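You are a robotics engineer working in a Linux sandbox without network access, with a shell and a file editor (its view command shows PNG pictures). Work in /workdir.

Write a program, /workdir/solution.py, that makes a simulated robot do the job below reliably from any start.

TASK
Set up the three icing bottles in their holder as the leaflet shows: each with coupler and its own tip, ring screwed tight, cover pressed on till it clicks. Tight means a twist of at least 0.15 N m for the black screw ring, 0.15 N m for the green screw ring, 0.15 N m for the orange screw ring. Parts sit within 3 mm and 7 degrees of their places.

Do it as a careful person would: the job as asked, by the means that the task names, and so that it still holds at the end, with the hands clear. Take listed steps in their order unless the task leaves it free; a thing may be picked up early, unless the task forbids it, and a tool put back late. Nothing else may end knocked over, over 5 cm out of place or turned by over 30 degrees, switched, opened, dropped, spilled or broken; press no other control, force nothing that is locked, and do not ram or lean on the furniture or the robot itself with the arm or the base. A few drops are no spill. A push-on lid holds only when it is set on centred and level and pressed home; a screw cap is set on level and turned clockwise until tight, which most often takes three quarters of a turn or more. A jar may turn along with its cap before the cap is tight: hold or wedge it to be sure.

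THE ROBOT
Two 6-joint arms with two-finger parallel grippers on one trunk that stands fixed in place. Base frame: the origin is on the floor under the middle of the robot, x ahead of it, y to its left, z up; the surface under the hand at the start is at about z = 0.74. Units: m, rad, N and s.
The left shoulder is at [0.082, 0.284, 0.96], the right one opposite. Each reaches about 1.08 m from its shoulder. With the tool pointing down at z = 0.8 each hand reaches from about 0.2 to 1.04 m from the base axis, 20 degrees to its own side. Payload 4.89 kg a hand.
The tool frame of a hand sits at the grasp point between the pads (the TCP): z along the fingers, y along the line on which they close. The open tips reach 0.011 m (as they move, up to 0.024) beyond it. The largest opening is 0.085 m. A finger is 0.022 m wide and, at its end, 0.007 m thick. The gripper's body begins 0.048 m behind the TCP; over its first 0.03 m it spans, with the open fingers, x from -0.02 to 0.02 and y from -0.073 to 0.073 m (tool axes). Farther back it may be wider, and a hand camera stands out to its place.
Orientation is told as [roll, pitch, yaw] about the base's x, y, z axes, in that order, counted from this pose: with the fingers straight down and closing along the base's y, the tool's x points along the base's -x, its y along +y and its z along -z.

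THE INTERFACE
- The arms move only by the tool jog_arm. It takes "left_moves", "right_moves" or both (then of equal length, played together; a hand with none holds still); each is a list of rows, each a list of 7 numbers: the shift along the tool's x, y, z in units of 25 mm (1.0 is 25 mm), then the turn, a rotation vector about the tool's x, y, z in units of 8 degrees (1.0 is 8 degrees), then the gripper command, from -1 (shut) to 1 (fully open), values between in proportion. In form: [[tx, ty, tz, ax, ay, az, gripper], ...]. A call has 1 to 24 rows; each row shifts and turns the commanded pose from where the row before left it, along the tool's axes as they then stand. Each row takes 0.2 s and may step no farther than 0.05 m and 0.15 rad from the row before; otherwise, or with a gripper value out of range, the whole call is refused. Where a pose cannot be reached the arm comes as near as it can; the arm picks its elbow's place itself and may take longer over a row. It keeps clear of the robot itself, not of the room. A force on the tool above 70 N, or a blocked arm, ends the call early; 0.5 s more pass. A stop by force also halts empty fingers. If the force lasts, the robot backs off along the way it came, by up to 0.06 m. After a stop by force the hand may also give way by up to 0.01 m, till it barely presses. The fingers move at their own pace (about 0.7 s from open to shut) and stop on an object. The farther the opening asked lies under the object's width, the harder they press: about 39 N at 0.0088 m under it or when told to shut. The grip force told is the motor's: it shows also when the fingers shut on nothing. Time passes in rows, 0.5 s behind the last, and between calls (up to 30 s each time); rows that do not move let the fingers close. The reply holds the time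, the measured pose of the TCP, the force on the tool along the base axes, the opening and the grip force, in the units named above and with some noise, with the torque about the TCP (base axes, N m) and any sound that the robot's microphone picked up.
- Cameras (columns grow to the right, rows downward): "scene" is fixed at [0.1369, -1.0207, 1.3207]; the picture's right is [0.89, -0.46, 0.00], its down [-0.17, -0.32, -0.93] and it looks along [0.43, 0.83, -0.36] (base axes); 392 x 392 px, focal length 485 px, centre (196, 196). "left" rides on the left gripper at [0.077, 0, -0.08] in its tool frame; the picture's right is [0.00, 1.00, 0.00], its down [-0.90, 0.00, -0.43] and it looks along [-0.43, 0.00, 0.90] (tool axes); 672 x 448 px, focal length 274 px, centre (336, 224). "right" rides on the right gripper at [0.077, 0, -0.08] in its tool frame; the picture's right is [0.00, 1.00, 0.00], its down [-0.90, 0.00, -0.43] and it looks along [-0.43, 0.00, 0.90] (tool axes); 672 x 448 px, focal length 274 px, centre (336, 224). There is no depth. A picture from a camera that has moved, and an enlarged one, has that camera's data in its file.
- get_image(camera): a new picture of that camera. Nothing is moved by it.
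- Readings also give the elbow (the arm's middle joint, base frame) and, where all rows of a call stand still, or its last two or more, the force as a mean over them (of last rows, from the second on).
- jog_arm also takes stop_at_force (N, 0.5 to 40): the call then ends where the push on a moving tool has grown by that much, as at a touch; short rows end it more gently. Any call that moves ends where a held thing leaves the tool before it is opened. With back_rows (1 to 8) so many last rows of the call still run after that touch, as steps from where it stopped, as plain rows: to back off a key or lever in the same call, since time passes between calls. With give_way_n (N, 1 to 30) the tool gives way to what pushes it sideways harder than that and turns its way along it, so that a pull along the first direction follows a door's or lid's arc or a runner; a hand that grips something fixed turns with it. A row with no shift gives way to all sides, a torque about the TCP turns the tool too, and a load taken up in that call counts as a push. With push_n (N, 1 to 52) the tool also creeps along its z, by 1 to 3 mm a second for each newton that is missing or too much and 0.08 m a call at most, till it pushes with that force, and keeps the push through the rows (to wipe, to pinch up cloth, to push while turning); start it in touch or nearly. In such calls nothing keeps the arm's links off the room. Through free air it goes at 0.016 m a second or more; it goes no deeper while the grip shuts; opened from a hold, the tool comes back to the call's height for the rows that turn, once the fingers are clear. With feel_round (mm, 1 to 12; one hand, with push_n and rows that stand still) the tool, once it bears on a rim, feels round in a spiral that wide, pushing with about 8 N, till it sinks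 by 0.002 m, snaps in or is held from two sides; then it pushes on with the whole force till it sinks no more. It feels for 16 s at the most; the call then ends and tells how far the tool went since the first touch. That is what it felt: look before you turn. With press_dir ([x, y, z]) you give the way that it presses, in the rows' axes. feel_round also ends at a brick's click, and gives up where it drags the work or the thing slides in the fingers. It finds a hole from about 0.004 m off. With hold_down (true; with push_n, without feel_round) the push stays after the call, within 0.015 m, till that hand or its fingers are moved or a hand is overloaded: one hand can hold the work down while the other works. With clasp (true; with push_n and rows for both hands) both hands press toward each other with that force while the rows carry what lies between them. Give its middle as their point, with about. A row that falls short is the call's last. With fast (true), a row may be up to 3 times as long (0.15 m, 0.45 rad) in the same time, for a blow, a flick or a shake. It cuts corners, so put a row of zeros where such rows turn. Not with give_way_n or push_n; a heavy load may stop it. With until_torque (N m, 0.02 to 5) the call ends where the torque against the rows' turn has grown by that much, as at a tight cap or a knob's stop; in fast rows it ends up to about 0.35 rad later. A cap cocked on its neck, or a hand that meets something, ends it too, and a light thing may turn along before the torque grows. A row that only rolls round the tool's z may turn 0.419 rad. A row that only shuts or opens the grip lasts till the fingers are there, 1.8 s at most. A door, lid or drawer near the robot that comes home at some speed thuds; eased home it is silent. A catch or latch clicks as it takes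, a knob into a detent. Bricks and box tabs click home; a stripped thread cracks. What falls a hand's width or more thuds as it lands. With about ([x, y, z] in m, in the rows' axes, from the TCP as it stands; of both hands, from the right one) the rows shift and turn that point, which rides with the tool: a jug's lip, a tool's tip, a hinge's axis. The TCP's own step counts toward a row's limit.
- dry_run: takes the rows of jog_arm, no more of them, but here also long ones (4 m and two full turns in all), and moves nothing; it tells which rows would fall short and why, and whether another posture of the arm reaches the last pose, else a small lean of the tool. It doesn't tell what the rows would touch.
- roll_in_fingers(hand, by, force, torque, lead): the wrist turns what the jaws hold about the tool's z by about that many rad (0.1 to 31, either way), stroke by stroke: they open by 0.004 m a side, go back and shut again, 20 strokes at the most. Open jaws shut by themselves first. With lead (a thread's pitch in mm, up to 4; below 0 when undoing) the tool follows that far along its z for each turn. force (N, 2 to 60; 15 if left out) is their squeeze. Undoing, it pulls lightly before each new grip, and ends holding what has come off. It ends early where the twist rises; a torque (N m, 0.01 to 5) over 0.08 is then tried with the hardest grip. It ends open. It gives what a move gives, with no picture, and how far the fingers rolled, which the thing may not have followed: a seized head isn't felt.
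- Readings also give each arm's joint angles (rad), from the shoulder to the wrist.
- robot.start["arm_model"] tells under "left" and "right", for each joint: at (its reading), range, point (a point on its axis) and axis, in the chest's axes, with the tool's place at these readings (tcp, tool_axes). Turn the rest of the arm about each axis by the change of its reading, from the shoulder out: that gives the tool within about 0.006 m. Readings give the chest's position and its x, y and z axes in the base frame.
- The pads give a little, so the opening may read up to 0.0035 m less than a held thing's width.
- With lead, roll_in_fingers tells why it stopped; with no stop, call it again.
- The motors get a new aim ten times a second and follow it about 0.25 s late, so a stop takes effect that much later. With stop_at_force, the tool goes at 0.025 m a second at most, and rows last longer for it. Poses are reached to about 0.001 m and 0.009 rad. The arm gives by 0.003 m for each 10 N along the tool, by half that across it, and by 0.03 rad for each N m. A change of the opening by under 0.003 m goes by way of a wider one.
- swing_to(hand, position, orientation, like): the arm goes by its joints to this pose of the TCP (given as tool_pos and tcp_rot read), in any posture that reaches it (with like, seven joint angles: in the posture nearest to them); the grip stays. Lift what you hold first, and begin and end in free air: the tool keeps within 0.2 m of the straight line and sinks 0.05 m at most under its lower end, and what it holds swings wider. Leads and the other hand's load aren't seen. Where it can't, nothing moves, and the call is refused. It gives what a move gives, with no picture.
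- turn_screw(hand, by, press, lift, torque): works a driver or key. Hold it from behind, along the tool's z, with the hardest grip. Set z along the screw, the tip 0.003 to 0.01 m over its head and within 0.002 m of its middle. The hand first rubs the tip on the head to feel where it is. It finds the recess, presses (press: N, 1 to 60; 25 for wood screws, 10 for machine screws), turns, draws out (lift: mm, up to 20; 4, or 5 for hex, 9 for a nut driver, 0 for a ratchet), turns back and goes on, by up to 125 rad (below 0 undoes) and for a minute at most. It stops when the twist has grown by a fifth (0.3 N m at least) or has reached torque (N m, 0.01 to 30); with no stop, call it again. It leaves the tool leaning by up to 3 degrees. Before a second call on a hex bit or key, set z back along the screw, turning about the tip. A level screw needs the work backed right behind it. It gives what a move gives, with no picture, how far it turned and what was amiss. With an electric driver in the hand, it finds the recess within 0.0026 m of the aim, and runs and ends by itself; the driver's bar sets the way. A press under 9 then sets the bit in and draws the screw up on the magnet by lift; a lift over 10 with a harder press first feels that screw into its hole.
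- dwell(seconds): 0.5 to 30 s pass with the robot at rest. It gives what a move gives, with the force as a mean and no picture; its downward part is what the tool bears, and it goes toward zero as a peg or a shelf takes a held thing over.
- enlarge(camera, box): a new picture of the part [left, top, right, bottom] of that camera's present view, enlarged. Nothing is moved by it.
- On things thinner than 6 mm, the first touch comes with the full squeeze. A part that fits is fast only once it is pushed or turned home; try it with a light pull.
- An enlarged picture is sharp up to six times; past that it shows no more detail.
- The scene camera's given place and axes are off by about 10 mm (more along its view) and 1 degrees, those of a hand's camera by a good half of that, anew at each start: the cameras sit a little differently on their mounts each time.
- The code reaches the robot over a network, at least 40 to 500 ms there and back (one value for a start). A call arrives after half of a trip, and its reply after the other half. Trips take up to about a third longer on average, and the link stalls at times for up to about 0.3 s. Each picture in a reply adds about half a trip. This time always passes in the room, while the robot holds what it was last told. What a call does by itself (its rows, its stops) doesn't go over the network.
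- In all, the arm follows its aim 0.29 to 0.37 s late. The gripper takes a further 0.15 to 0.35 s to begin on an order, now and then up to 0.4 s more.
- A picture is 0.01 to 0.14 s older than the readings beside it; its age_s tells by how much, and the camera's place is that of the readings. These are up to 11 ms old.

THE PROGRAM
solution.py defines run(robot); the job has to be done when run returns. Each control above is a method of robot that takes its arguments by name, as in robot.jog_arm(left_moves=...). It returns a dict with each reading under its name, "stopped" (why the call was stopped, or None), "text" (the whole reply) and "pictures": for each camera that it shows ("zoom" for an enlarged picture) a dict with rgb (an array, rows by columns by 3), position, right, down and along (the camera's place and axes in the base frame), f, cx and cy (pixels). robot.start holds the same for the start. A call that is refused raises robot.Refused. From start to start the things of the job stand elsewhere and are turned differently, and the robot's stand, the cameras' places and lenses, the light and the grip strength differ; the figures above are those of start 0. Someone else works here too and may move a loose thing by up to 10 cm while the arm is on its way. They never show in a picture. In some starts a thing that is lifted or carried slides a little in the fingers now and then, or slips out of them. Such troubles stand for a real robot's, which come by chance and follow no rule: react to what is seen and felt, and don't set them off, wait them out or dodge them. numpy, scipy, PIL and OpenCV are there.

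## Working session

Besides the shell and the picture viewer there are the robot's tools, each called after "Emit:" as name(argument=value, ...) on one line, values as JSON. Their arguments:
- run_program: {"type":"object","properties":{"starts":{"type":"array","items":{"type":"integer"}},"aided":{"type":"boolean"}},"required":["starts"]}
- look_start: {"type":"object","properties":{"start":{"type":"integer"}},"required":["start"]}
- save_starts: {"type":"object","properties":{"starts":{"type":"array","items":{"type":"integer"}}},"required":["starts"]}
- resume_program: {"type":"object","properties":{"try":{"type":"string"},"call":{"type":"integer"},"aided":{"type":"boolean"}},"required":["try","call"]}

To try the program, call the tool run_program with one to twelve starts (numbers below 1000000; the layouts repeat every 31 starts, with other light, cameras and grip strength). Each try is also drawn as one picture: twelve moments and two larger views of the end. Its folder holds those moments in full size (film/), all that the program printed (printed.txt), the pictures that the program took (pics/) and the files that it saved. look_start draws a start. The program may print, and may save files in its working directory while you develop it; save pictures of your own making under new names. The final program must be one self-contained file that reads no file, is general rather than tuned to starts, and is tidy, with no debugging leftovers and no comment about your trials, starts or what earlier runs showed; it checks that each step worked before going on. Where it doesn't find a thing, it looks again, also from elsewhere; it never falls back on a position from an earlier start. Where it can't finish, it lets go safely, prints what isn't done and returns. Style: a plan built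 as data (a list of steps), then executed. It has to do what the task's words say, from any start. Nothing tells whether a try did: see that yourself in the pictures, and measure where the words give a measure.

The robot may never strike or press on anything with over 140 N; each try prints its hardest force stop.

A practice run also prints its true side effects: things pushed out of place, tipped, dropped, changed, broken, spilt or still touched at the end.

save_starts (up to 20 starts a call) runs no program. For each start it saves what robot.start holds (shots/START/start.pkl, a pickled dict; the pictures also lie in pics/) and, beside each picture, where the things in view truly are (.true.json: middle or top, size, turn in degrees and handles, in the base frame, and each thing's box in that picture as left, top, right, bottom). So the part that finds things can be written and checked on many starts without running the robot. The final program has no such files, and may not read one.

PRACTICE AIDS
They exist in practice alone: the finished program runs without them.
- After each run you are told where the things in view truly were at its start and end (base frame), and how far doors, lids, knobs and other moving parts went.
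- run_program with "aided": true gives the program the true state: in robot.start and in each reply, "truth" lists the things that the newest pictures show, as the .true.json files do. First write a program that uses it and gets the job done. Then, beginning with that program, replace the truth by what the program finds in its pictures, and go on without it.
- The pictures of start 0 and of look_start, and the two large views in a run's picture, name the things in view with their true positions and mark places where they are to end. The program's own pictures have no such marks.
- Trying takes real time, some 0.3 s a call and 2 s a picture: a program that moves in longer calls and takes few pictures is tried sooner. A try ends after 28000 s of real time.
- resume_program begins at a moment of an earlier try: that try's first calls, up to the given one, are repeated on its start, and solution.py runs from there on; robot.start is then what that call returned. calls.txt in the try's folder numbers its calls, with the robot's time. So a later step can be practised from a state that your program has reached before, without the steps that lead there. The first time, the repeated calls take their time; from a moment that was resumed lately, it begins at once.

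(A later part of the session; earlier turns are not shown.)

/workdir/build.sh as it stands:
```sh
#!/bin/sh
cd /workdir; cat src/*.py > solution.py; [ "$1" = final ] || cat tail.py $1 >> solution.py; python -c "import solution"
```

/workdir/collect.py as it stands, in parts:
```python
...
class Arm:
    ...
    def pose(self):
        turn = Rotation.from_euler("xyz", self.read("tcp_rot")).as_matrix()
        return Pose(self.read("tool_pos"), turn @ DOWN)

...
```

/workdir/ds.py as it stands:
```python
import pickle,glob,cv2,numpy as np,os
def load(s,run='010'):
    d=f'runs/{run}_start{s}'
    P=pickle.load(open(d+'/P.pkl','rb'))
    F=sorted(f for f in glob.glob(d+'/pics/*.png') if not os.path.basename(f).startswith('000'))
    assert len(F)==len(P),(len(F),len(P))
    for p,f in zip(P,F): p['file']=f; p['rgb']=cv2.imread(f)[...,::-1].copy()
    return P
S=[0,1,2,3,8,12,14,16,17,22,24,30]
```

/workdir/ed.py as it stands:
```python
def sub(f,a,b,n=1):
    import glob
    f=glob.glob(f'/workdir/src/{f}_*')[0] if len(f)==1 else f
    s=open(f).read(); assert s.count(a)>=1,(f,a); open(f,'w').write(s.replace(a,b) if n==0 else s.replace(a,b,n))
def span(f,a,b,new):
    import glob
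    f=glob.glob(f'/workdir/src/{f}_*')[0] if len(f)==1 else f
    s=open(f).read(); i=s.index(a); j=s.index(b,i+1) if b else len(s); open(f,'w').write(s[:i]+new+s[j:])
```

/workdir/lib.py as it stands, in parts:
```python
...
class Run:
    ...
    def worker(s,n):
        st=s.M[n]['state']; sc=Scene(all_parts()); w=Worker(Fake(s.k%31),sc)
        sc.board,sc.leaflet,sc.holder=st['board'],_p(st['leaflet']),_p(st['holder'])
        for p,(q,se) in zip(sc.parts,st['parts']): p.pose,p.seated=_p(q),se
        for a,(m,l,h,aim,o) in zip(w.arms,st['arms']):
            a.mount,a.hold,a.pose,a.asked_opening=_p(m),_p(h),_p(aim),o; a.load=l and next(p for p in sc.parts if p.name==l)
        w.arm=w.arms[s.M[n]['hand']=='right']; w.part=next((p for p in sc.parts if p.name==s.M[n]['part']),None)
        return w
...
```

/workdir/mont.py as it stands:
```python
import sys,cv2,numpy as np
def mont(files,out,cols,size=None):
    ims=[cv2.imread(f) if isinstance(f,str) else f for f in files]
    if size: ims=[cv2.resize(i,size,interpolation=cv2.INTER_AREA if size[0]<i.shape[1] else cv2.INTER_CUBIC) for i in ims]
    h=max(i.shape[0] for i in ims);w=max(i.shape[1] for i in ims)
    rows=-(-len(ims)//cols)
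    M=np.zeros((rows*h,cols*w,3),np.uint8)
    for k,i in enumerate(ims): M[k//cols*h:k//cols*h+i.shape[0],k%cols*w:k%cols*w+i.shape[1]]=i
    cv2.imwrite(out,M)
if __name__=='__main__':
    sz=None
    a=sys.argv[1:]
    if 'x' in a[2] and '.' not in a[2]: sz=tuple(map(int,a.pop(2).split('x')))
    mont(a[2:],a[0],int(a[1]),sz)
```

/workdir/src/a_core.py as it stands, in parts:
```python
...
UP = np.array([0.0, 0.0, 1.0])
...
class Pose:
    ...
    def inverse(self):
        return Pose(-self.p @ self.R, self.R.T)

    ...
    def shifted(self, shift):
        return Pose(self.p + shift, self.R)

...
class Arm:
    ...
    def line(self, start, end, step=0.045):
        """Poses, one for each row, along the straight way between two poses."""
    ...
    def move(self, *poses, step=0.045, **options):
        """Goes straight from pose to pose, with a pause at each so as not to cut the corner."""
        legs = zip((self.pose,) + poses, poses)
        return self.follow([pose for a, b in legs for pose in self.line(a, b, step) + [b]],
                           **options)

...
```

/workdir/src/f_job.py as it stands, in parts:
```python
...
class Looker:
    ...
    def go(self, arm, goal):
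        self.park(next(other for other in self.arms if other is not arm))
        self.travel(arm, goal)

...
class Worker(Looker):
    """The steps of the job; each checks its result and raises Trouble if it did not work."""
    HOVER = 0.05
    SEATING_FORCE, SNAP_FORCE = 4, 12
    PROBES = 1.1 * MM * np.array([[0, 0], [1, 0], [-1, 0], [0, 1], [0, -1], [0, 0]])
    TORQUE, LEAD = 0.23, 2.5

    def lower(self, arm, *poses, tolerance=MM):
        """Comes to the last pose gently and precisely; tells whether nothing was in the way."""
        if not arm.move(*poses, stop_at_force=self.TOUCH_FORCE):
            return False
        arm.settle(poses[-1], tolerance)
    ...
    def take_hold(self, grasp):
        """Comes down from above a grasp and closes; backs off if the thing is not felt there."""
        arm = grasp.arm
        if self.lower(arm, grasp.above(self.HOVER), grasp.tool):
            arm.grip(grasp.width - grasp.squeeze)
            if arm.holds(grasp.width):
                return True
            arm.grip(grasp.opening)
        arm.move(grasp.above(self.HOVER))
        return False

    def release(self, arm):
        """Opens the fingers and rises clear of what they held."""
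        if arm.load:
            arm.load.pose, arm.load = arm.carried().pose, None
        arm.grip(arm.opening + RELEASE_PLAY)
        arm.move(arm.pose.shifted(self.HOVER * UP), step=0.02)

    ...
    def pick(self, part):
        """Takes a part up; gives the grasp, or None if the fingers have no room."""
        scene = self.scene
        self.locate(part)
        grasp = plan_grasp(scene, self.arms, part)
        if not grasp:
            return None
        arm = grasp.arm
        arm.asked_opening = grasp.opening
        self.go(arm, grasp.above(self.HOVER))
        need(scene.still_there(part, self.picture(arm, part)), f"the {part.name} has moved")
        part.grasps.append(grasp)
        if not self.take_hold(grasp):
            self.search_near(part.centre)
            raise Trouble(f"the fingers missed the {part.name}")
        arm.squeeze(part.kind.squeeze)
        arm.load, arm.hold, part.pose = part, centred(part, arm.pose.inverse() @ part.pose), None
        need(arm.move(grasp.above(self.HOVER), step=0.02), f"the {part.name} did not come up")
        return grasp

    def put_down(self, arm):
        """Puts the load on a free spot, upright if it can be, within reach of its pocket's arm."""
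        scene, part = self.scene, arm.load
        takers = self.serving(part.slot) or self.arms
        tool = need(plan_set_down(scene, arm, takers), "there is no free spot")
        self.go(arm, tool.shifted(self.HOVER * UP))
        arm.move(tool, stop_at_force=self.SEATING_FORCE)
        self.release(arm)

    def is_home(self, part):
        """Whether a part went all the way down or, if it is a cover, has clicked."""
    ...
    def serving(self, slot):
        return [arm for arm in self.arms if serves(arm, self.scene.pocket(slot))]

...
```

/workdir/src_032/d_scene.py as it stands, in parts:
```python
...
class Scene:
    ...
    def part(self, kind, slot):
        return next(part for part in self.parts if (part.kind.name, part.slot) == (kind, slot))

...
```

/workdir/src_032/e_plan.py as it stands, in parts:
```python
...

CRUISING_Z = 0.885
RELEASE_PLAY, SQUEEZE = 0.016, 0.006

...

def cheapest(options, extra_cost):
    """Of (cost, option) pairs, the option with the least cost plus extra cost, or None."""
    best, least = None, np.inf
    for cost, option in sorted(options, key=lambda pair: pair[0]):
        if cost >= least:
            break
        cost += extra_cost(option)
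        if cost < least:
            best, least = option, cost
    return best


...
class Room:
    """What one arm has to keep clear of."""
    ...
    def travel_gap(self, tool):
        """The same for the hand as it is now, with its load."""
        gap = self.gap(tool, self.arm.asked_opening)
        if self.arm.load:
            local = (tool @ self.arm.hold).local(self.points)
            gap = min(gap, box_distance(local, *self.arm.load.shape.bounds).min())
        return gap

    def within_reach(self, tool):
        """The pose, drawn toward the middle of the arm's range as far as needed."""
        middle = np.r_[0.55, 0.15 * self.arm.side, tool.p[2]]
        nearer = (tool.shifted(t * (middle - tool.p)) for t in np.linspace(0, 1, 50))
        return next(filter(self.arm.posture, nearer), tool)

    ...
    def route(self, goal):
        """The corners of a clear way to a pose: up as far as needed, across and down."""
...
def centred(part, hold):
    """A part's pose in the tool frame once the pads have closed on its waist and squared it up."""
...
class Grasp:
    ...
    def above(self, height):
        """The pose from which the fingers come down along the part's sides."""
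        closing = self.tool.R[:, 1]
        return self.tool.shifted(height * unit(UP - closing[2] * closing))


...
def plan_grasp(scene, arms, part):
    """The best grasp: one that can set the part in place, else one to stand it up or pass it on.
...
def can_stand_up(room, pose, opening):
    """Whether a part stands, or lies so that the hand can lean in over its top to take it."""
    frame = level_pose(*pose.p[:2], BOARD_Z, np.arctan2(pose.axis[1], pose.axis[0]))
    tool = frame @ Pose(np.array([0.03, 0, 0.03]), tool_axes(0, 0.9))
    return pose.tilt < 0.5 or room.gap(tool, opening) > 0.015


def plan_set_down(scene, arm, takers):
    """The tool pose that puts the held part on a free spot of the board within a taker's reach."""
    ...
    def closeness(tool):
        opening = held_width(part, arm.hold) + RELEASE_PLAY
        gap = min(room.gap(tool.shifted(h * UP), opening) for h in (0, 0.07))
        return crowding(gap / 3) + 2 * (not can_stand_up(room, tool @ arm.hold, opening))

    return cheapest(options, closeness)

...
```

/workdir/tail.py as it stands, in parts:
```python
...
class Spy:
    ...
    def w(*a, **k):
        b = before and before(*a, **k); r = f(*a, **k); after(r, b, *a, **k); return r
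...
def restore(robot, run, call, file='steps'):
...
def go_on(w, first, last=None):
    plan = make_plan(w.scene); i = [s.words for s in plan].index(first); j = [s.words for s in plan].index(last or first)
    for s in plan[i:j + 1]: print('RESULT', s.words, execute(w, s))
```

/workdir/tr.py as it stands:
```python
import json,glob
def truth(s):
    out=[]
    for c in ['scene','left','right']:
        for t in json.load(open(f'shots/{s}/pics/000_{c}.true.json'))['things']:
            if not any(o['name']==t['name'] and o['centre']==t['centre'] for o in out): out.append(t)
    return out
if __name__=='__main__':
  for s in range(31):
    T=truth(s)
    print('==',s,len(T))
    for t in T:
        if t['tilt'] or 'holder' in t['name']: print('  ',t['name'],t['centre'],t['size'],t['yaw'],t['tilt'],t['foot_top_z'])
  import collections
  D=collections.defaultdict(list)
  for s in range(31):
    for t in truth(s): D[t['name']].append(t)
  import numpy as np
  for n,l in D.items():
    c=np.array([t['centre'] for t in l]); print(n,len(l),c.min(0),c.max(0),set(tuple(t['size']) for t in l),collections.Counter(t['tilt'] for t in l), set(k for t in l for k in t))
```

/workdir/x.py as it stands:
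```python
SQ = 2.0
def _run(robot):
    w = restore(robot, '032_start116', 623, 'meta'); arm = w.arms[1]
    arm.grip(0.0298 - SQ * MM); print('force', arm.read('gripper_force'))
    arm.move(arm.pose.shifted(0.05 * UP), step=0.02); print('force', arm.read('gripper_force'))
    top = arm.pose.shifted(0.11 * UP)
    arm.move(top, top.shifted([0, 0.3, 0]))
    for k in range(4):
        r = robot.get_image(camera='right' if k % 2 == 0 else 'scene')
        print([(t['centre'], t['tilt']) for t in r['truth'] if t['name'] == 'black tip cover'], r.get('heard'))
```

```bash
cd /workdir && cat >> lib.py <<'E'
def opened(name):
    R=Run(name); R.F=sorted(R.F,key=lambda f:int(os.path.basename(f).split('_')[0])); return R
E
cat > t_.py <<'E'
from lib import *
R=opened('035_start26'); w=R.worker(223); sc=w.scene; part=w.part; arm=w.arm
g=plan_grasp(sc,w.arms,part); print(g.tool.p*1e3,g.tool.R,g.opening,g.width)
arm.pose=g.tool; arm.load, arm.hold, part.pose = part, centred(part, arm.pose.inverse() @ part.pose), None
arm.pose=g.above(.05)
for o in (0.024,0.0277):
    arm.asked_opening=o
    tool=plan_set_down(sc,arm,w.serving(part.slot)); goal=tool.shifted(.05*UP); room=Room(sc,arm)
    print(o,tool.p*1e3,tool.R[:,2],room.travel_gap(goal),room.route(goal) is not None)
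    for z in np.arange(.9,1.16,.03):
        up,ac=(room.within_reach(Pose(np.r_[p.p[:2],z],p.R)) for p in (arm.pose,goal))
        print(round(z,2),up.p,ac.p,[round(min(room.travel_gap(p) for p in arm.line(a,b,.015))*1e3,1) for a,b in ((up,ac),(ac,goal))],np.argmin([room.travel_gap(p) for p in arm.line(up,ac,.015)]))
E
python t_.py; sed -i 's/^SQ = .*/SQ = 3.5/' x.py; ./build.sh x.py
```

```text
[ 870.75 -379.74  769.89] [[ 0.56  0.52  0.65]
 [ 0.11 -0.82  0.57]
 [ 0.82 -0.25 -0.51]] 0.037 0.03
0.024 [527.48 109.36 778.91] [-0.64 -0.23 -0.73] 0.03 True
0.9 [ 0.88 -0.39  0.9 ] [0.53 0.11 0.9 ] [np.float64(-4.7), np.float64(30.0)] 34
0.93 [ 0.88 -0.39  0.93] [0.53 0.11 0.93] [np.float64(9.5), np.float64(30.0)] 34
0.96 [ 0.88 -0.39  0.96] [0.53 0.11 0.96] [np.float64(30.0), np.float64(30.0)] 0
0.99 [ 0.88 -0.39  0.99] [0.53 0.11 0.99] [-1000.0, -1000.0] 22
1.02 [ 0.88 -0.39  1.02] [0.53 0.11 1.02] [-1000.0, -1000.0] 22
1.05 [ 0.88 -0.39  1.05] [0.53 0.11 1.05] [-1000.0, -1000.0] 22
1.08 [ 0.88 -0.39  1.08] [0.53 0.11 1.08] [-1000.0, -1000.0] 22
1.11 [ 0.88 -0.39  1.11] [0.53 0.11 1.11] [-1000.0, -1000.0] 22
1.14 [ 0.88 -0.39  1.14] [0.53 0.11 1.14] [-1000.0, -1000.0] 22
0.0277 [527.48 109.36 778.91] [-0.64 -0.23 -0.73] 0.03 True
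0.9 [ 0.88 -0.39  0.9 ] [0.53 0.11 0.9 ] [np.float64(-4.7), np.float64(30.0)] 34
0.93 [ 0.88 -0.39  0.93] [0.53 0.11 0.93] [np.float64(9.5), np.float64(30.0)] 34
0.96 [ 0.88 -0.39  0.96] [0.53 0.11 0.96] [np.float64(30.0), np.float64(30.0)] 0
0.99 [ 0.88 -0.39  0.99] [0.53 0.11 0.99] [-1000.0, -1000.0] 22
1.02 [ 0.88 -0.39  1.02] [0.53 0.11 1.02] [-1000.0, -1000.0] 22
1.05 [ 0.88 -0.39  1.05] [0.53 0.11 1.05] [-1000.0, -1000.0] 22
1.08 [ 0.88 -0.39  1.08] [0.53 0.11 1.08] [-1000.0, -1000.0] 22
1.11 [ 0.88 -0.39  1.11] [0.53 0.11 1.11] [-1000.0, -1000.0] 22
1.14 [ 0.88 -0.39  1.14] [0.53 0.11 1.14] [-1000.0, -1000.0] 22
```

Emit:
resume_program(try="032_start116", call=625, aided=true)

```text
start 116: the program ran to its end; ended at 1351 s after 7 calls; force stops 0; side effects: ic cover black is still touched; picture: runs/036_start116/film.png
truly, at the start (base frame, m): bottle holder middle [0.671, -0.087, 0.768], turned -176.0 degrees; black icing bottle middle [0.871, 0.21, 0.762], turned -165.0 degrees; tip coupler middle [0.548, 0.147, 0.763], turned 84.0 degrees; silver round tip middle [0.749, -0.356, 0.769], turned -83.0 degrees; green icing bottle middle [0.868, 0.069, 0.762], turned 2.0 degrees; tip coupler middle [0.496, 0.292, 0.763], turned -112.0 degrees; gold grass tip middle [0.468, -0.017, 0.765], turned 19.0 degrees; orange icing bottle middle [0.711, 0.119, 0.798], turned -86.0 degrees; tip coupler middle [0.491, 0.056, 0.763], turned -12.0 degrees; pink star tip middle [0.475, -0.101, 0.769], turned 141.0 degrees; black screw ring middle [0.785, -0.235, 0.763], turned 140.0 degrees; black tip cover middle [0.743, -0.471, 0.769], turned 42.0 degrees; green screw ring middle [0.647, -0.424, 0.763], turned -103.0 degrees; green tip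 cover middle [0.63, -0.57, 0.753], turned -49.0 degrees; orange screw ring middle [0.489, -0.219, 0.763], turned 21.0 degrees; orange tip cover middle [0.478, -0.289, 0.769], turned 171.0 degrees
truly, at the end (base frame, m): bottle holder middle [0.671, -0.087, 0.768], turned -176.0 degrees; black icing bottle middle [0.755, -0.082, 0.806], turned -86.0 degrees; silver round tip middle [0.755, -0.082, 0.871], turned -85.0 degrees; green icing bottle middle [0.671, -0.087, 0.806], turned 96.0 degrees; gold grass tip middle [0.671, -0.087, 0.867], turned -59.0 degrees; orange icing bottle middle [0.588, -0.092, 0.806], turned -84.0 degrees; pink star tip middle [0.588, -0.093, 0.871], turned 55.0 degrees; black screw ring middle [0.755, -0.082, 0.853], turned -166.0 degrees; black tip cover middle [0.744, -0.171, 0.927], turned 42.0 degrees; green screw ring middle [0.671, -0.087, 0.853], turned -122.0 degrees; green tip cover middle [0.63, -0.57, 0.753], turned -49.0 degrees; orange screw ring middle [0.588, -0.092, 0.853], turned 3.0 degrees; orange tip cover middle [0.478, -0.289, 0.769], turned 171.0 degrees; icing board middle [0.63, -0.092, 0.746], turned -90.0 degrees; icing leaflet middle [0.973, -0.195, 0.873], turned -90.0 degrees
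```

```bash
cd /workdir && cat runs/036_start116/o.txt | cut -c1-160 | head -7
```

```text
. c1 p0 1346s jog_arm r {} [742.9 -470.9 778.9] F[-0.6 0.9 0.3] M[0.0 -0.01 -0.01] w30.1 g24   
force 23.5
. c2 p0 1347s jog_arm r {} [743.1 -471.1 829.3] F[-0.4 0.3 -1.1] M[-0.05 -0.01 0.0] w30.1 g24   
force 24.3
. c3 p0 1350s jog_arm r {} [743.6 -170.7 936.1] F[0.5 0.0 0.8] M[0.02 0.0 -0.01] w30.1 g24   
[([0.744, -0.171, 0.927], 0)] None
[([0.744, -0.171, 0.927], 0)] None
```

```bash
cd /workdir && rm -rf src_light && mv src src_light && cp -r src_032 src && cat > e_.py <<'E'
from ed import *
sub('e','''CRUISING_Z = 0.885
''','''CRUISING_Z, HOVER = 0.885, 0.05
''')
sub('e','''def cheapest(options, extra_cost):
    """Of (cost, option) pairs, the option with the least cost plus extra cost, or None."""''','''def cheapest(options, extra_cost, feasible=bool):
    """Of (cost, option) pairs, the feasible option with the least cost plus extra cost, or None."""''')
sub('e','''        if cost < least:
            best''','''        if cost < least and feasible(option):
            best''')
sub('e','''can_stand_up(room, tool @ arm.hold, opening))

    return cheapest(options, closeness)''','''can_stand_up(room, tool @ arm.hold, opening))

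    return cheapest(options, closeness, lambda tool: room.route(tool.shifted(HOVER * UP)))''')
sub('f','''    HOVER = 0.05
''','')
sub('f','''        part.grasps.append(grasp)
        if not''','''        if not''')
sub('f','''        arm = grasp.arm
        arm.asked_opening = grasp.opening
        self.go(arm, grasp.above(self.HOVER))''','''        part.grasps.append(grasp)
        arm = grasp.arm
        arm.asked_opening = grasp.opening
        self.go(arm, grasp.above(self.HOVER))''')
span('f','''        """Puts the load on a free spot''','''        self.release(arm)

    def is_home''','''        """Puts the load on a free spot, upright if it can be, or else back where it was."""
        taken, takers = arm.load.grasps[-1], self.serving(arm.load.slot) or self.arms
        grasp = replace(taken, tool=plan_set_down(self.scene, arm, takers) or taken.tool)
        self.go(arm, grasp.above(HOVER))
        arm.move(grasp.tool, stop_at_force=self.SEATING_FORCE)
''')
E
python e_.py && sed -i 's/self\.HOVER/HOVER/g' src/f_job.py && awk 'length>100' src/*.py; grep -n -A10 'def put_down' src/f_job.py; cat t_plan.py
```

```text
217:    def put_down(self, arm):
218-        """Puts the load on a free spot, upright if it can be, or else back where it was."""
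219-        taken, takers = arm.load.grasps[-1], self.serving(arm.load.slot) or self.arms
220-        grasp = replace(taken, tool=plan_set_down(self.scene, arm, takers) or taken.tool)
221-        self.go(arm, grasp.above(HOVER))
222-        arm.move(grasp.tool, stop_at_force=self.SEATING_FORCE)
223-        self.release(arm)
224-
225-    def is_home(self, part):
226-        """Whether a part went all the way down or, if it is a cover, has clicked."""
227-        return self.robot.clicked() if part.kind.name == "cover" else part.pressed
from lib import *
for s in map(int,sys.argv[1:]):
    sc=true_scene(s); r=Fake(s); arms=[Arm(r,n) for n in ('left','right')]
    sv=lambda:[''.join(a.name[0] for a in arms if serves(a,sc.pocket(k))) for k in (-1,0,1)]
    print('==',s,sv())
    if not all(sv()):
        g=plan_holder_grasp(sc,arms); a,tool,sh=g.arm,g.tool,plan_holder_shift(sc,arms); sc.holder=sc.holder.shifted(sh); print('  pull',a.name,tool.axis,sh*1e3,sv())
    for kind in KINDS:
        for slot in (-1,0,1):
            p=sc.part(kind,slot)
            for k in range(4):
                t0=time.time(); g=plan_grasp(sc,arms,p)
                if not g: print('  NO GRASP',p.name); break
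                a=g.arm; gap=Room(sc,a,p).gap(g.tool,g.opening); tilt=p.pose.tilt
                a.pose=parking(a.side); a.asked_opening=g.opening; r1=Room(sc,a).route(g.above(.06)); a.pose=g.above(.06)
                hold=g.tool.inverse()@p.pose; a.load,a.hold,p.pose=p,hold,None
                tool=plan_seating(sc,a,p,hold) if g.direct else plan_set_down(sc,a,[b for b in arms if serves(b,sc.pocket(slot))])
                if not tool: print('  NO PLACE',p.name,g.direct); a.load=None; break
                r2=Room(sc,a).route(tool.shifted(.05*UP)); p.pose=tool@hold; a.load=None
                if not g.direct or gap<.004 or not(r1 and r2) or tilt>.1: print(f'  {p.name[:14]:14} {a.name[0]} tilt {np.degrees(tilt):.0f} hold {np.degrees(hold_pitch(hold)):.0f} lean {180-np.degrees(g.tool.tilt):.0f} gap {gap*1e3:.1f} open {g.opening*1e3:.0f}',hold.world(UP*p.kind.waists[0])*1e3,'direct' if g.direct else f'-> tilt {np.degrees(p.pose.tilt):.0f} drop {(p.pose.world(p.shape.points)[:,2].min()-.752)*1e3:.1f}',r1 and len(r1),r2 and len(r2),f'{time.time()-t0:.0f}s')
                if g.direct: break
                if p.pose.tilt<.5: p.pose=level_pose(*p.pose.p[:2],.752,p.pose.yaw)
            p.pose=sc.seat(p); p.seated=True
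```

```bash
cd /workdir && (for s in 0 1 2 3 8 12 14 16 17 22 24 30; do python t_plan.py $s > /tmp/pl$s.txt 2>&1 & done; wait); cat /tmp/pl*.txt | grep -c tilt; cat /tmp/pl*.txt | grep -E 'NO|None|Error|Trace'; cat /tmp/pl*.txt | awk '{print $NF}' | grep 's$' | sort -n | tail -3; cat > x.py <<'E'
def _run(robot):
    w = restore(robot, '035_start26', 783); go_on(w, 'fit the black cover')
E
./build.sh x.py
```

```text
42
Traceback (most recent call last):
ValueError: The truth value of an array with more than one element is ambiguous. Use a.any() or a.all()
14s
17s
21s
```

Emit:
resume_program(try="035_start26", call=783)

```text
start 26: the program ran to its end; ended at 1817 s after 83 calls; force stops 0; side effects: none; picture: runs/037_start26/film.png
truly, at the start (base frame, m): bottle holder middle [0.63, -0.092, 0.768], turned -90.0 degrees; black icing bottle middle [0.724, 0.124, 0.798], turned 177.0 degrees; tip coupler middle [0.447, -0.174, 0.751], turned 178.0 degrees; silver round tip middle [0.519, -0.347, 0.769], turned 139.0 degrees; green icing bottle middle [0.476, 0.129, 0.798], turned -155.0 degrees; tip coupler middle [0.481, 0.281, 0.763], turned 19.0 degrees; gold grass tip middle [0.571, -0.312, 0.765], turned 25.0 degrees; orange icing bottle middle [0.633, 0.226, 0.798], turned 34.0 degrees; tip coupler middle [0.807, -0.069, 0.753], turned -102.0 degrees; pink star tip middle [0.79, 0.012, 0.769], turned 13.0 degrees; black screw ring middle [0.514, -0.04, 0.763], turned -67.0 degrees; black tip cover middle [0.878, -0.371, 0.754], turned -74.0 degrees; green screw ring middle [0.491, -0.426, 0.763], turned 127.0 degrees; green tip cover middle [0.723, -0.195, 0.769], turned -98.0 degrees; orange screw ring middle [0.532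, -0.103, 0.763], turned -175.0 degrees; orange tip cover middle [0.469, -0.279, 0.769], turned 165.0 degrees
truly, at the end (base frame, m): bottle holder middle [0.63, -0.092, 0.768], turned -90.0 degrees; black icing bottle middle [0.63, -0.008, 0.806], turned -179.0 degrees; silver round tip middle [0.631, -0.008, 0.871], turned 163.0 degrees; green icing bottle middle [0.63, -0.092, 0.806], turned 180.0 degrees; gold grass tip middle [0.63, -0.092, 0.867], turned -19.0 degrees; orange icing bottle middle [0.63, -0.176, 0.806], turned 0.0 degrees; pink star tip middle [0.63, -0.176, 0.871], turned 84.0 degrees; black screw ring middle [0.63, -0.008, 0.853], turned -55.0 degrees; black tip cover middle [0.63, -0.008, 0.875], turned -42.0 degrees; green screw ring middle [0.63, -0.092, 0.853], turned 99.0 degrees; green tip cover middle [0.723, -0.195, 0.769], turned -98.0 degrees; orange screw ring middle [0.63, -0.176, 0.853], turned 164.0 degrees; orange tip cover middle [0.469, -0.279, 0.769], turned 165.0 degrees; icing board middle [0.63, -0.092, 0.746], turned -90.0 degrees; icing leaflet middle [0.962, -0.145, 0.873], turned -97.0 degrees
```

```bash
cd /workdir && grep -v '^\.' runs/037_start26/o.txt | cut -c1-130
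```

```text
# c0 p0 0s fit the black cover real 0 cpu 1
t c4 p2 1656s track black cover True 2 0.82 0.83 [892.7 -362.7 758.9] t107.5 d[-0.9 0.6 0.0]  
t c8 p4 1662s track black cover True 2 0.80 0.80 [892.7 -362.5 758.9] t107.5 d[0.0 0.2 0.0]  
g c8 p4 1662s grasp black cover right direct=False lean28 hold0 open58 [880.0 -375.7 766.8]
t c11 p5 1677s still True 0.85 
t c24 p7 1707s track black cover True 2 0.14 0.15 max0.89 [645.9 136.1 772.3] t108.6 d[-1.8 -14.2 4.4]  
t c28 p9 1712s track black cover True 2 0.89 0.87 [646.1 136.2 772.3] t108.6 d[0.2 0.2 -0.0]  
g c28 p9 1712s grasp black cover left direct=False lean49 hold60 open46 [620.3 131.0 780.6]
t c33 p10 1737s still True 0.60 
t c46 p12 1766s track black cover True 2 0.93 0.94 [608.7 143.1 752.0] t0.0 d[-0.8 -0.0 -0.4]  
t c50 p14 1771s track black cover True 2 0.90 0.90 [608.7 143.2 752.0] t0.0 d[-0.1 0.1 -0.0]  
g c50 p14 1771s grasp black cover left direct=True lean0 hold-0 open46 [608.7 143.2 778.7]
t c53 p15 1778s still True 0.92 
t c59 p16 1789s holder True [0.93 0.32] [-0.04 -0.31 -0.0] 0.04
t c60 p17 1789s track black ring True 1 0.85 [629.8 -7.9 842.0] t0.0 d[-0.0 -0.3 0.0] seat[-1.0 -0.1 -7.5] 
t c61 p18 1789s held black cover 0.90 0.87 max0.88 d[-0.18 0.08 -0.0] ax[-0.0 0.0 -57.3] 
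! c77 p18 1809s jog_arm l {'push_n': 4} [629.8 -7.7 884.3] F[-0.4 0.1 4.6] M[0.0 0.09 0.01] w30.3 g30  snap 
t c83 p20 1817s track black cover True 2 0.80 0.87 [630.1 -7.8 858.0] t0.0 d[0.3 0.0 0.0]  
RESULT fit the black cover True
# c83 p20 1817s end real 114
```

```bash
cd /workdir && sed -i 's/feasible=bool/feasible=lambda option: True/' src/e_plan.py && (for s in 2 30 24; do python t_plan.py $s > /tmp/pl$s.txt 2>&1 & done; wait); cat /tmp/pl*.txt | grep -E 'NO|None|Error|Trace|pull'; awk 'length>100' src/*.py; ./build.sh final; python -m pyflakes solution.py 2>&1 | head; tail -5 solution.py; grep -n 'open(\|pickle\|truth\|import ' solution.py
```

```text
  pull left [ 0.1  -0.03 -1.  ] [-45.96  38.57   0.  ] ['l', 'l', 'r']
python3.13: No module named pyflakes
        undone.append(LAST_STEP)
    for step in undone:
        print(f"Not done: {step.words}")
    if not undone:
        print("All three bottles are set up.")
2:import itertools
3:from dataclasses import dataclass, field, replace
4:from functools import cache, cached_property, lru_cache, partial, reduce
6:import cv2
7:import numpy as np
8:from scipy import ndimage
9:from scipy.spatial.transform import Rotation
```

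Emit:
run_program(starts=[120,121,122,123,124,125,126,127,128,129])

```text
start 120: the program ran to its end; ended at 1465 s after 665 calls; force stops 0; side effects: none; picture: runs/038_start120/film.png
truly, at the start (base frame, m): bottle holder middle [0.58, 0.118, 0.768], turned 177.0 degrees; black icing bottle middle [0.791, 0.347, 0.798], turned 49.0 degrees; tip coupler middle [0.552, -0.006, 0.763], turned -177.0 degrees; silver round tip middle [0.686, -0.063, 0.769], turned -131.0 degrees; green icing bottle middle [0.722, 0.23, 0.798], turned -120.0 degrees; tip coupler middle [0.519, -0.08, 0.763], turned -27.0 degrees; gold grass tip middle [0.526, -0.263, 0.765], turned 149.0 degrees; orange icing bottle middle [0.488, 0.014, 0.798], turned -180.0 degrees; tip coupler middle [0.516, 0.36, 0.753], turned 147.0 degrees; pink star tip middle [0.44, -0.249, 0.757], turned 3.0 degrees; black screw ring middle [0.76, -0.429, 0.763], turned -113.0 degrees; black tip cover middle [0.717, -0.171, 0.769], turned 46.0 degrees; green screw ring middle [0.791, -0.297, 0.763], turned 46.0 degrees; green tip cover middle [0.513, -0.143, 0.769], turned -45.0 degrees; orange screw ring middle [0.805, -0.22, 0.759], turned -56.0 degrees; orange tip cover middle [0.654, -0.426, 0.769], turned 12.0 degrees
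truly, at the end (base frame, m): bottle holder middle [0.58, 0.118, 0.768], turned 177.0 degrees; black icing bottle middle [0.664, 0.114, 0.806], turned 86.0 degrees; tip coupler middle [0.664, 0.113, 0.855], turned -178.0 degrees; silver round tip middle [0.664, 0.113, 0.871], turned -128.0 degrees; green icing bottle middle [0.58, 0.118, 0.806], turned -93.0 degrees; tip coupler middle [0.58, 0.118, 0.855], turned -29.0 degrees; orange icing bottle middle [0.497, 0.123, 0.806], turned 177.0 degrees; tip coupler middle [0.497, 0.123, 0.855], turned -124.0 degrees; black screw ring middle [0.664, 0.114, 0.853], turned -143.0 degrees; black tip cover middle [0.664, 0.114, 0.875], turned 46.0 degrees; green screw ring middle [0.58, 0.118, 0.853], turned 88.0 degrees; green tip cover middle [0.58, 0.118, 0.875], turned -45.0 degrees; orange screw ring middle [0.497, 0.123, 0.853], turned -86.0 degrees; orange tip cover middle [0.497, 0.123, 0.875], turned 16.0 degrees
All three bottles are set up.

start 121: the program ran to its end; ended at 1632 s after 770 calls; force stops 0; side effects: none; picture: runs/038_start121/film.png
truly, at the start (base frame, m): bottle holder middle [0.652, 0.031, 0.768], turned 88.0 degrees; black icing bottle middle [0.872, 0.424, 0.762], turned -171.0 degrees; tip coupler middle [0.634, 0.447, 0.763], turned -37.0 degrees; silver round tip middle [0.771, 0.033, 0.769], turned -161.0 degrees; green icing bottle middle [0.596, 0.259, 0.798], turned -104.0 degrees; tip coupler middle [0.562, 0.443, 0.763], turned -155.0 degrees; gold grass tip middle [0.781, -0.273, 0.765], turned -111.0 degrees; orange icing bottle middle [0.47, 0.385, 0.798], turned -86.0 degrees; tip coupler middle [0.814, 0.282, 0.751], turned 122.0 degrees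; pink star tip middle [0.709, -0.383, 0.747], turned 107.0 degrees; black screw ring middle [0.511, 0.022, 0.763], turned 174.0 degrees; black tip cover middle [0.765, -0.216, 0.769], turned -14.0 degrees; green screw ring middle [0.759, -0.059, 0.763], turned -27.0 degrees; green tip cover middle [0.785, -0.162, 0.769], turned -112.0 degrees; orange screw ring middle [0.452, -0.168, 0.758], turned 60.0 degrees; orange tip cover middle [0.517, -0.285, 0.769], turned -47.0 degrees
truly, at the end (base frame, m): bottle holder middle [0.652, 0.031, 0.768], turned 88.0 degrees; black icing bottle middle [0.649, -0.053, 0.806], turned 180.0 degrees; tip coupler middle [0.655, 0.115, 0.855], turned -26.0 degrees; silver round tip middle [0.649, -0.052, 0.871], turned -157.0 degrees; green icing bottle middle [0.652, 0.031, 0.806], turned -92.0 degrees; tip coupler middle [0.651, 0.031, 0.855], turned -158.0 degrees; gold grass tip middle [0.651, 0.031, 0.867], turned -17.0 degrees; orange icing bottle middle [0.655, 0.115, 0.806], turned -90.0 degrees; pink star tip middle [0.655, 0.115, 0.871], turned 122.0 degrees; black screw ring middle [0.649, -0.053, 0.853], turned 164.0 degrees; black tip cover middle [0.649, -0.053, 0.875], turned -27.0 degrees; green screw ring middle [0.652, 0.031, 0.853], turned -65.0 degrees; green tip cover middle [0.652, 0.031, 0.875], turned 170.0 degrees; orange screw ring middle [0.655, 0.115, 0.853], turned 39.0 degrees; orange tip cover middle [0.655, 0.115, 0.875], turned -46.0 degrees
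fit the black bottle: the black bottle has moved
All three bottles are set up.

start 122: the program ran to its end; ended at 1329 s after 669 calls; force stops 0; side effects: none; picture: runs/038_start122/film.png
truly, at the start (base frame, m): bottle holder middle [0.666, -0.062, 0.768], turned -90.0 degrees; black icing bottle middle [0.878, 0.223, 0.786], turned 78.0 degrees; tip coupler middle [0.611, 0.339, 0.763], turned -96.0 degrees; silver round tip middle [0.547, -0.298, 0.769], turned 123.0 degrees; green icing bottle middle [0.566, 0.097, 0.798], turned 62.0 degrees; tip coupler middle [0.686, 0.367, 0.751], turned -88.0 degrees; gold grass tip middle [0.809, -0.096, 0.765], turned -64.0 degrees; orange icing bottle middle [0.537, 0.268, 0.798], turned -68.0 degrees; tip coupler middle [0.542, -0.096, 0.763], turned -75.0 degrees; pink star tip middle [0.856, -0.116, 0.757], turned 35.0 degrees; black screw ring middle [0.683, -0.238, 0.763], turned 168.0 degrees; black tip cover middle [0.801, -0.455, 0.757], turned 85.0 degrees; green screw ring middle [0.829, -0.306, 0.763], turned 74.0 degrees; green tip cover middle [0.711, -0.362, 0.769], turned -171.0 degrees; orange screw ring middle [0.8, -0.17, 0.763], turned 62.0 degrees; orange tip cover middle [0.621, -0.456, 0.757], turned -85.0 degrees
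truly, at the end (base frame, m): bottle holder middle [0.666, -0.062, 0.768], turned -90.0 degrees; black icing bottle middle [0.666, 0.022, 0.806], turned 91.0 degrees; tip coupler middle [0.666, -0.145, 0.855], turned -95.0 degrees; silver round tip middle [0.666, 0.022, 0.871], turned 124.0 degrees; green icing bottle middle [0.666, -0.062, 0.806], turned 90.0 degrees; tip coupler middle [0.666, 0.023, 0.855], turned -174.0 degrees; orange icing bottle middle [0.666, -0.145, 0.806], turned -91.0 degrees; tip coupler middle [0.666, -0.062, 0.855], turned -75.0 degrees; pink star tip middle [0.666, -0.145, 0.871], turned 21.0 degrees; black screw ring middle [0.666, 0.022, 0.853], turned 91.0 degrees; black tip cover middle [0.666, 0.022, 0.875], turned -7.0 degrees; green screw ring middle [0.666, -0.062, 0.853], turned 62.0 degrees; green tip cover middle [0.666, -0.062, 0.875], turned -175.0 degrees; orange screw ring middle [0.666, -0.145, 0.853], turned 39.0 degrees; orange tip cover middle [0.666, -0.145, 0.875], turned -179.0 degrees
All three bottles are set up.

start 123: the program ran to its end; ended at 1625 s after 821 calls; force stops 0; side effects: none; picture: runs/038_start123/film.png
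truly, at the start (base frame, m): bottle holder middle [0.742, -0.002, 0.768], turned -94.0 degrees; black icing bottle middle [0.814, 0.29, 0.798], turned -149.0 degrees; tip coupler middle [0.918, 0.063, 0.763], turned 169.0 degrees; silver round tip middle [0.693, -0.325, 0.769], turned 146.0 degrees; green icing bottle middle [1.034, 0.296, 0.762], turned 24.0 degrees; tip coupler middle [0.589, 0.072, 0.751], turned -93.0 degrees; gold grass tip middle [0.781, -0.356, 0.765], turned -9.0 degrees; orange icing bottle middle [0.657, 0.341, 0.798], turned 114.0 degrees; tip coupler middle [0.768, 0.39, 0.763], turned 173.0 degrees; pink star tip middle [0.92, -0.268, 0.769], turned -6.0 degrees; black screw ring middle [0.606, -0.304, 0.759], turned -16.0 degrees; black tip cover middle [0.769, -0.262, 0.769], turned -113.0 degrees; green screw ring middle [0.605, -0.15, 0.759], turned 161.0 degrees; green tip cover middle [0.861, -0.073, 0.769], turned 174.0 degrees; orange screw ring middle [0.957, -0.157, 0.758], turned -76.0 degrees; orange tip cover middle [0.892, -0.132, 0.769], turned 158.0 degrees
truly, at the end (base frame, m): bottle holder middle [0.742, -0.002, 0.768], turned -94.0 degrees; black icing bottle middle [0.748, 0.082, 0.806], turned 177.0 degrees; tip coupler middle [0.747, 0.082, 0.855], turned -134.0 degrees; silver round tip middle [0.748, 0.082, 0.871], turned 143.0 degrees; green icing bottle middle [0.742, -0.002, 0.806], turned -4.0 degrees; tip coupler middle [0.742, -0.003, 0.855], turned -98.0 degrees; gold grass tip middle [0.742, -0.002, 0.867], turned -102.0 degrees; orange icing bottle middle [0.737, -0.086, 0.806], turned 89.0 degrees; tip coupler middle [0.737, -0.086, 0.855], turned 156.0 degrees; pink star tip middle [0.737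, -0.086, 0.871], turned -9.0 degrees; black screw ring middle [0.748, 0.082, 0.853], turned -29.0 degrees; black tip cover middle [0.748, 0.082, 0.875], turned -106.0 degrees; green screw ring middle [0.742, -0.002, 0.853], turned 148.0 degrees; green tip cover middle [0.742, -0.002, 0.875], turned -170.0 degrees; orange screw ring middle [0.737, -0.086, 0.853], turned -90.0 degrees; orange tip cover middle [0.737, -0.086, 0.875], turned -135.0 degrees
fit the coupler for the orange bottle: the coupler for the orange bottle has slipped
fit the orange cover: the arm was stopped on its way
All three bottles are set up.

start 124: the program ran to its end; ended at 1743 s after 792 calls; force stops 0; side effects: none; picture: runs/038_start124/film.png
truly, at the start (base frame, m): bottle holder middle [0.758, 0.044, 0.768], turned -88.0 degrees; black icing bottle middle [0.796, 0.518, 0.762], turned -114.0 degrees; tip coupler middle [0.611, -0.056, 0.763], turned 37.0 degrees; silver round tip middle [0.642, -0.246, 0.769], turned 180.0 degrees; green icing bottle middle [0.59, 0.218, 0.798], turned 17.0 degrees; tip coupler middle [0.72, 0.351, 0.763], turned 85.0 degrees; gold grass tip middle [0.82, -0.306, 0.765], turned -97.0 degrees; orange icing bottle middle [0.797, 0.355, 0.798], turned 110.0 degrees; tip coupler middle [0.885, 0.097, 0.763], turned -179.0 degrees; pink star tip middle [0.75, -0.246, 0.769], turned -21.0 degrees; black screw ring middle [0.609, -0.194, 0.763], turned 157.0 degrees; black tip cover middle [0.548, -0.172, 0.757], turned 45.0 degrees; green screw ring middle [0.707, -0.327, 0.763], turned -161.0 degrees; green tip cover middle [0.953, -0.088, 0.757], turned -14.0 degrees; orange screw ring middle [0.591, 0.01, 0.763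], turned 61.0 degrees; orange tip cover middle [0.87, -0.321, 0.769], turned 119.0 degrees
truly, at the end (base frame, m): bottle holder middle [0.758, 0.044, 0.768], turned -88.0 degrees; black icing bottle middle [0.755, 0.128, 0.806], turned 90.0 degrees; green icing bottle middle [0.758, 0.044, 0.806], turned 3.0 degrees; gold grass tip middle [0.758, 0.044, 0.867], turned -22.0 degrees; orange icing bottle middle [0.761, -0.039, 0.806], turned 93.0 degrees; pink star tip middle [0.761, -0.039, 0.871], turned -14.0 degrees; black screw ring middle [0.755, 0.128, 0.853], turned 150.0 degrees; black tip cover middle [0.755, 0.128, 0.875], turned 49.0 degrees; green screw ring middle [0.758, 0.044, 0.853], turned -174.0 degrees; green tip cover middle [0.758, 0.044, 0.875], turned 16.0 degrees; orange screw ring middle [0.761, -0.039, 0.853], turned 48.0 degrees; orange tip cover middle [0.761, -0.039, 0.875], turned 123.0 degrees
All three bottles are set up.

start 125: the program ran to its end; ended at 1583 s after 738 calls; force stops 0; side effects: none; picture: runs/038_start125/film.png
truly, at the start (base frame, m): bottle holder middle [0.627, -0.18, 0.768], turned -177.0 degrees; black icing bottle middle [0.58, 0.211, 0.798], turned -11.0 degrees; tip coupler middle [0.76, 0.236, 0.763], turned 143.0 degrees; silver round tip middle [0.522, -0.328, 0.769], turned 72.0 degrees; green icing bottle middle [0.739, 0.052, 0.798], turned 56.0 degrees; tip coupler middle [0.586, 0.31, 0.753], turned -108.0 degrees; gold grass tip middle [0.522, -0.476, 0.765], turned -109.0 degrees; orange icing bottle middle [0.511, 0.093, 0.798], turned -59.0 degrees; tip coupler middle [0.808, -0.061, 0.753], turned -98.0 degrees; pink star tip middle [0.77, -0.329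, 0.769], turned -115.0 degrees; black screw ring middle [0.808, -0.217, 0.758], turned 12.0 degrees; black tip cover middle [0.445, -0.202, 0.757], turned 98.0 degrees; green screw ring middle [0.712, -0.028, 0.763], turned -14.0 degrees; green tip cover middle [0.593, -0.341, 0.769], turned -30.0 degrees; orange screw ring middle [0.499, -0.086, 0.763], turned -26.0 degrees; orange tip cover middle [0.583, -0.407, 0.769], turned -77.0 degrees
truly, at the end (base frame, m): bottle holder middle [0.627, -0.18, 0.768], turned -177.0 degrees; black icing bottle middle [0.711, -0.175, 0.806], turned 4.0 degrees; tip coupler middle [0.711, -0.175, 0.855], turned 139.0 degrees; silver round tip middle [0.711, -0.174, 0.871], turned 66.0 degrees; green icing bottle middle [0.627, -0.179, 0.806], turned 94.0 degrees; tip coupler middle [0.627, -0.179, 0.855], turned 162.0 degrees; gold grass tip middle [0.627, -0.179, 0.867], turned -114.0 degrees; orange icing bottle middle [0.543, -0.184, 0.806], turned -87.0 degrees; tip coupler middle [0.543, -0.184, 0.855], turned -168.0 degrees; black screw ring middle [0.711, -0.175, 0.853], turned 1.0 degrees; black tip cover middle [0.711, -0.175, 0.875], turned 99.0 degrees; green screw ring middle [0.627, -0.179, 0.853], turned -32.0 degrees; green tip cover middle [0.627, -0.179, 0.875], turned -30.0 degrees; orange screw ring middle [0.543, -0.184, 0.853], turned -49.0 degrees; orange tip cover middle [0.543, -0.184, 0.875], turned -82.0 degrees
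All three bottles are set up.

start 126: the program ran to its end; ended at 1860 s after 878 calls; force stops 0; side effects: none; picture: runs/038_start126/film.png
truly, at the start (base frame, m): bottle holder middle [0.889, 0.021, 0.768], turned -105.0 degrees; black icing bottle middle [0.937, 0.224, 0.798], turned 176.0 degrees; tip coupler middle [0.791, 0.317, 0.763], turned -155.0 degrees; silver round tip middle [0.689, 0.149, 0.769], turned -140.0 degrees; green icing bottle middle [0.661, 0.377, 0.798], turned -83.0 degrees; tip coupler middle [0.748, 0.209, 0.763], turned -4.0 degrees; gold grass tip middle [0.622, -0.265, 0.765], turned -63.0 degrees; orange icing bottle middle [0.944, 0.443, 0.798], turned 138.0 degrees; tip coupler middle [0.986, 0.32, 0.75], turned 78.0 degrees; pink star tip middle [0.623, -0.217, 0.769], turned 20.0 degrees; black screw ring middle [0.648, 0.078, 0.763], turned -80.0 degrees; black tip cover middle [0.777, -0.197, 0.769], turned -78.0 degrees; green screw ring middle [0.605, 0.015, 0.759], turned -14.0 degrees; green tip cover middle [0.769, -0.418, 0.753], turned 40.0 degrees; orange screw ring middle [0.898, -0.16, 0.763], turned 132.0 degrees; orange tip cover middle [0.823, -0.278, 0.769], turned -166.0 degrees
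truly, at the end (base frame, m): bottle holder middle [0.843, 0.06, 0.768], turned -105.0 degrees; black icing bottle middle [0.865, 0.141, 0.806], turned 166.0 degrees; green icing bottle middle [0.843, 0.06, 0.806], turned -105.0 degrees; gold grass tip middle [0.843, 0.06, 0.867], turned -164.0 degrees; orange icing bottle middle [0.822, -0.021, 0.806], turned -14.0 degrees; pink star tip middle [0.822, -0.021, 0.871], turned -71.0 degrees; black screw ring middle [0.865, 0.141, 0.853], turned -100.0 degrees; black tip cover middle [0.865, 0.141, 0.875], turned -79.0 degrees; green screw ring middle [0.843, 0.06, 0.853], turned -35.0 degrees; green tip cover middle [0.843, 0.06, 0.875], turned -93.0 degrees; orange screw ring middle [0.822, -0.021, 0.853], turned 118.0 degrees; orange tip cover middle [0.822, -0.021, 0.875], turned -171.0 degrees
fit the orange bottle: the orange bottle did not come up
fit the orange bottle: the fingers have no room at the orange bottle
fit the orange bottle: the fingers have no room at the orange bottle
fit the orange bottle: the orange bottle did not come up
fit the green cover: the arm was stopped on its way
All three bottles are set up.

start 127: the program ran to its end; ended at 1599 s after 771 calls; force stops 0; side effects: none; picture: runs/038_start127/film.png
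truly, at the start (base frame, m): bottle holder middle [0.629, -0.075, 0.768], turned -93.0 degrees; black icing bottle middle [0.507, 0.316, 0.798], turned -128.0 degrees; tip coupler middle [0.663, 0.125, 0.763], turned -156.0 degrees; silver round tip middle [0.394, -0.308, 0.747], turned 86.0 degrees; green icing bottle middle [0.669, 0.381, 0.798], turned 32.0 degrees; tip coupler middle [0.439, -0.015, 0.763], turned 122.0 degrees; gold grass tip middle [0.574, -0.234, 0.765], turned 6.0 degrees; orange icing bottle middle [0.419, 0.126, 0.798], turned 150.0 degrees; tip coupler middle [0.567, 0.218, 0.763], turned 62.0 degrees; pink star tip middle [0.558, -0.415, 0.747], turned 158.0 degrees; black screw ring middle [0.497, -0.06, 0.763], turned 66.0 degrees; black tip cover middle [0.529, -0.301, 0.769], turned 177.0 degrees; green screw ring middle [0.432, -0.18, 0.763], turned 83.0 degrees; green tip cover middle [0.681, -0.4, 0.757], turned 90.0 degrees; orange screw ring middle [0.642, -0.316, 0.763], turned 55.0 degrees; orange tip cover middle [0.497, 0.018, 0.769], turned -49.0 degrees
truly, at the end (base frame, m): bottle holder middle [0.629, -0.075, 0.768], turned -93.0 degrees; black icing bottle middle [0.634, 0.009, 0.806], turned -91.0 degrees; green icing bottle middle [0.629, -0.075, 0.806], turned -2.0 degrees; orange icing bottle middle [0.625, -0.159, 0.806], turned 178.0 degrees; pink star tip middle [0.625, -0.159, 0.871], turned -157.0 degrees; black screw ring middle [0.634, 0.009, 0.853], turned 53.0 degrees; black tip cover middle [0.634, 0.009, 0.875], turned 175.0 degrees; green screw ring middle [0.629, -0.075, 0.853], turned 65.0 degrees; green tip cover middle [0.629, -0.075, 0.875], turned -1.0 degrees; orange screw ring middle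 [0.625, -0.159, 0.853], turned 40.0 degrees; orange tip cover middle [0.625, -0.159, 0.875], turned -45.0 degrees
All three bottles are set up.

start 128: the program ran to its end; ended at 1465 s after 741 calls; force stops 0; side effects: none; picture: runs/038_start128/film.png
truly, at the start (base frame, m): bottle holder middle [0.73, 0.008, 0.768], turned -90.0 degrees; black icing bottle middle [0.854, 0.056, 0.798], turned -10.0 degrees; tip coupler middle [0.655, -0.017, 0.763], turned -22.0 degrees; silver round tip middle [0.866, -0.183, 0.769], turned 41.0 degrees; green icing bottle middle [0.863, 0.481, 0.762], turned 116.0 degrees; tip coupler middle [0.629, 0.131, 0.763], turned 102.0 degrees; gold grass tip middle [0.607, -0.155, 0.765], turned -90.0 degrees; orange icing bottle middle [0.858, 0.183, 0.798], turned -104.0 degrees; tip coupler middle [0.539, -0.007, 0.751], turned -60.0 degrees; pink star tip middle [0.654, -0.194, 0.769], turned 87.0 degrees; black screw ring middle [0.769, -0.322, 0.763], turned 2.0 degrees; black tip cover middle [0.826, -0.084, 0.769], turned -173.0 degrees; green screw ring middle [0.583, -0.242, 0.763], turned 14.0 degrees; green tip cover middle [0.739, -0.413, 0.757], turned 13.0 degrees; orange screw ring middle [0.603, -0.394, 0.758], turned 82.0 degrees; orange tip cover middle [0.613, -0.079, 0.769], turned -19.0 degrees
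truly, at the end (base frame, m): bottle holder middle [0.73, 0.008, 0.768], turned -90.0 degrees; black icing bottle middle [0.73, 0.093, 0.806], turned 1.0 degrees; tip coupler middle [0.73, 0.093, 0.855], turned -20.0 degrees; silver round tip middle [0.73, 0.093, 0.871], turned 38.0 degrees; green icing bottle middle [0.73, 0.009, 0.806], turned 0.0 degrees; tip coupler middle [0.73, 0.008, 0.855], turned 105.0 degrees; gold grass tip middle [0.73, 0.009, 0.867], turned -91.0 degrees; orange icing bottle middle [0.73, -0.075, 0.806], turned -89.0 degrees; pink star tip middle [0.73, -0.075, 0.871], turned 81.0 degrees; black screw ring middle [0.73, 0.093, 0.853], turned -15.0 degrees; black tip cover middle [0.73, 0.093, 0.875], turned 153.0 degrees; green screw ring middle [0.73, 0.009, 0.853], turned -3.0 degrees; green tip cover middle [0.73, 0.009, 0.875], turned 82.0 degrees; orange screw ring middle [0.73, -0.075, 0.853], turned 157.0 degrees; orange tip cover middle [0.73, -0.075, 0.875], turned -19.0 degrees
fit the green bottle: the green bottle has moved
fit the green bottle: the arm was stopped on its way
All three bottles are set up.

start 129: the program ran to its end; ended at 1477 s after 721 calls; force stops 0; side effects: none; picture: runs/038_start129/film.png
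truly, at the start (base frame, m): bottle holder middle [0.579, 0.016, 0.768], turned -177.0 degrees; black icing bottle middle [0.501, 0.19, 0.798], turned -132.0 degrees; tip coupler middle [0.551, 0.109, 0.763], turned -164.0 degrees; silver round tip middle [0.527, -0.094, 0.769], turned 132.0 degrees; green icing bottle middle [0.759, 0.509, 0.762], turned -112.0 degrees; tip coupler middle [0.524, 0.298, 0.763], turned -107.0 degrees; gold grass tip middle [0.75, -0.053, 0.765], turned -73.0 degrees; orange icing bottle middle [0.691, 0.191, 0.798], turned -146.0 degrees; tip coupler middle [0.605, 0.122, 0.763], turned 54.0 degrees; pink star tip middle [0.755, 0.167, 0.769], turned 166.0 degrees; black screw ring middle [0.573, -0.16, 0.763], turned -151.0 degrees; black tip cover middle [0.756, -0.211, 0.769], turned 56.0 degrees; green screw ring middle [0.776, -0.304, 0.763], turned -144.0 degrees; green tip cover middle [0.816, -0.103, 0.757], turned 79.0 degrees; orange screw ring middle [0.82, -0.197, 0.751], turned -109.0 degrees; orange tip cover middle [0.759, -0.129, 0.769], turned -71.0 degrees
truly, at the end (base frame, m): bottle holder middle [0.579, 0.016, 0.768], turned -177.0 degrees; black icing bottle middle [0.663, 0.02, 0.806], turned -87.0 degrees; silver round tip middle [0.662, 0.021, 0.871], turned 134.0 degrees; green icing bottle middle [0.579, 0.015, 0.806], turned 4.0 degrees; tip coupler middle [0.663, 0.02, 0.855], turned -49.0 degrees; gold grass tip middle [0.578, 0.016, 0.867], turned -71.0 degrees; orange icing bottle middle [0.495, 0.011, 0.806], turned -175.0 degrees; tip coupler middle [0.495, 0.011, 0.855], turned 42.0 degrees; pink star tip middle [0.495, 0.011, 0.871], turned 171.0 degrees; black screw ring middle [0.663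, 0.02, 0.853], turned -171.0 degrees; black tip cover middle [0.663, 0.02, 0.875], turned 56.0 degrees; green screw ring middle [0.579, 0.015, 0.853], turned 107.0 degrees; green tip cover middle [0.579, 0.015, 0.875], turned 79.0 degrees; orange screw ring middle [0.495, 0.011, 0.853], turned -114.0 degrees; orange tip cover middle [0.495, 0.011, 0.875], turned -74.0 degrees
fit the coupler for the black bottle: the coupler for the black bottle has moved
All three bottles are set up.
```

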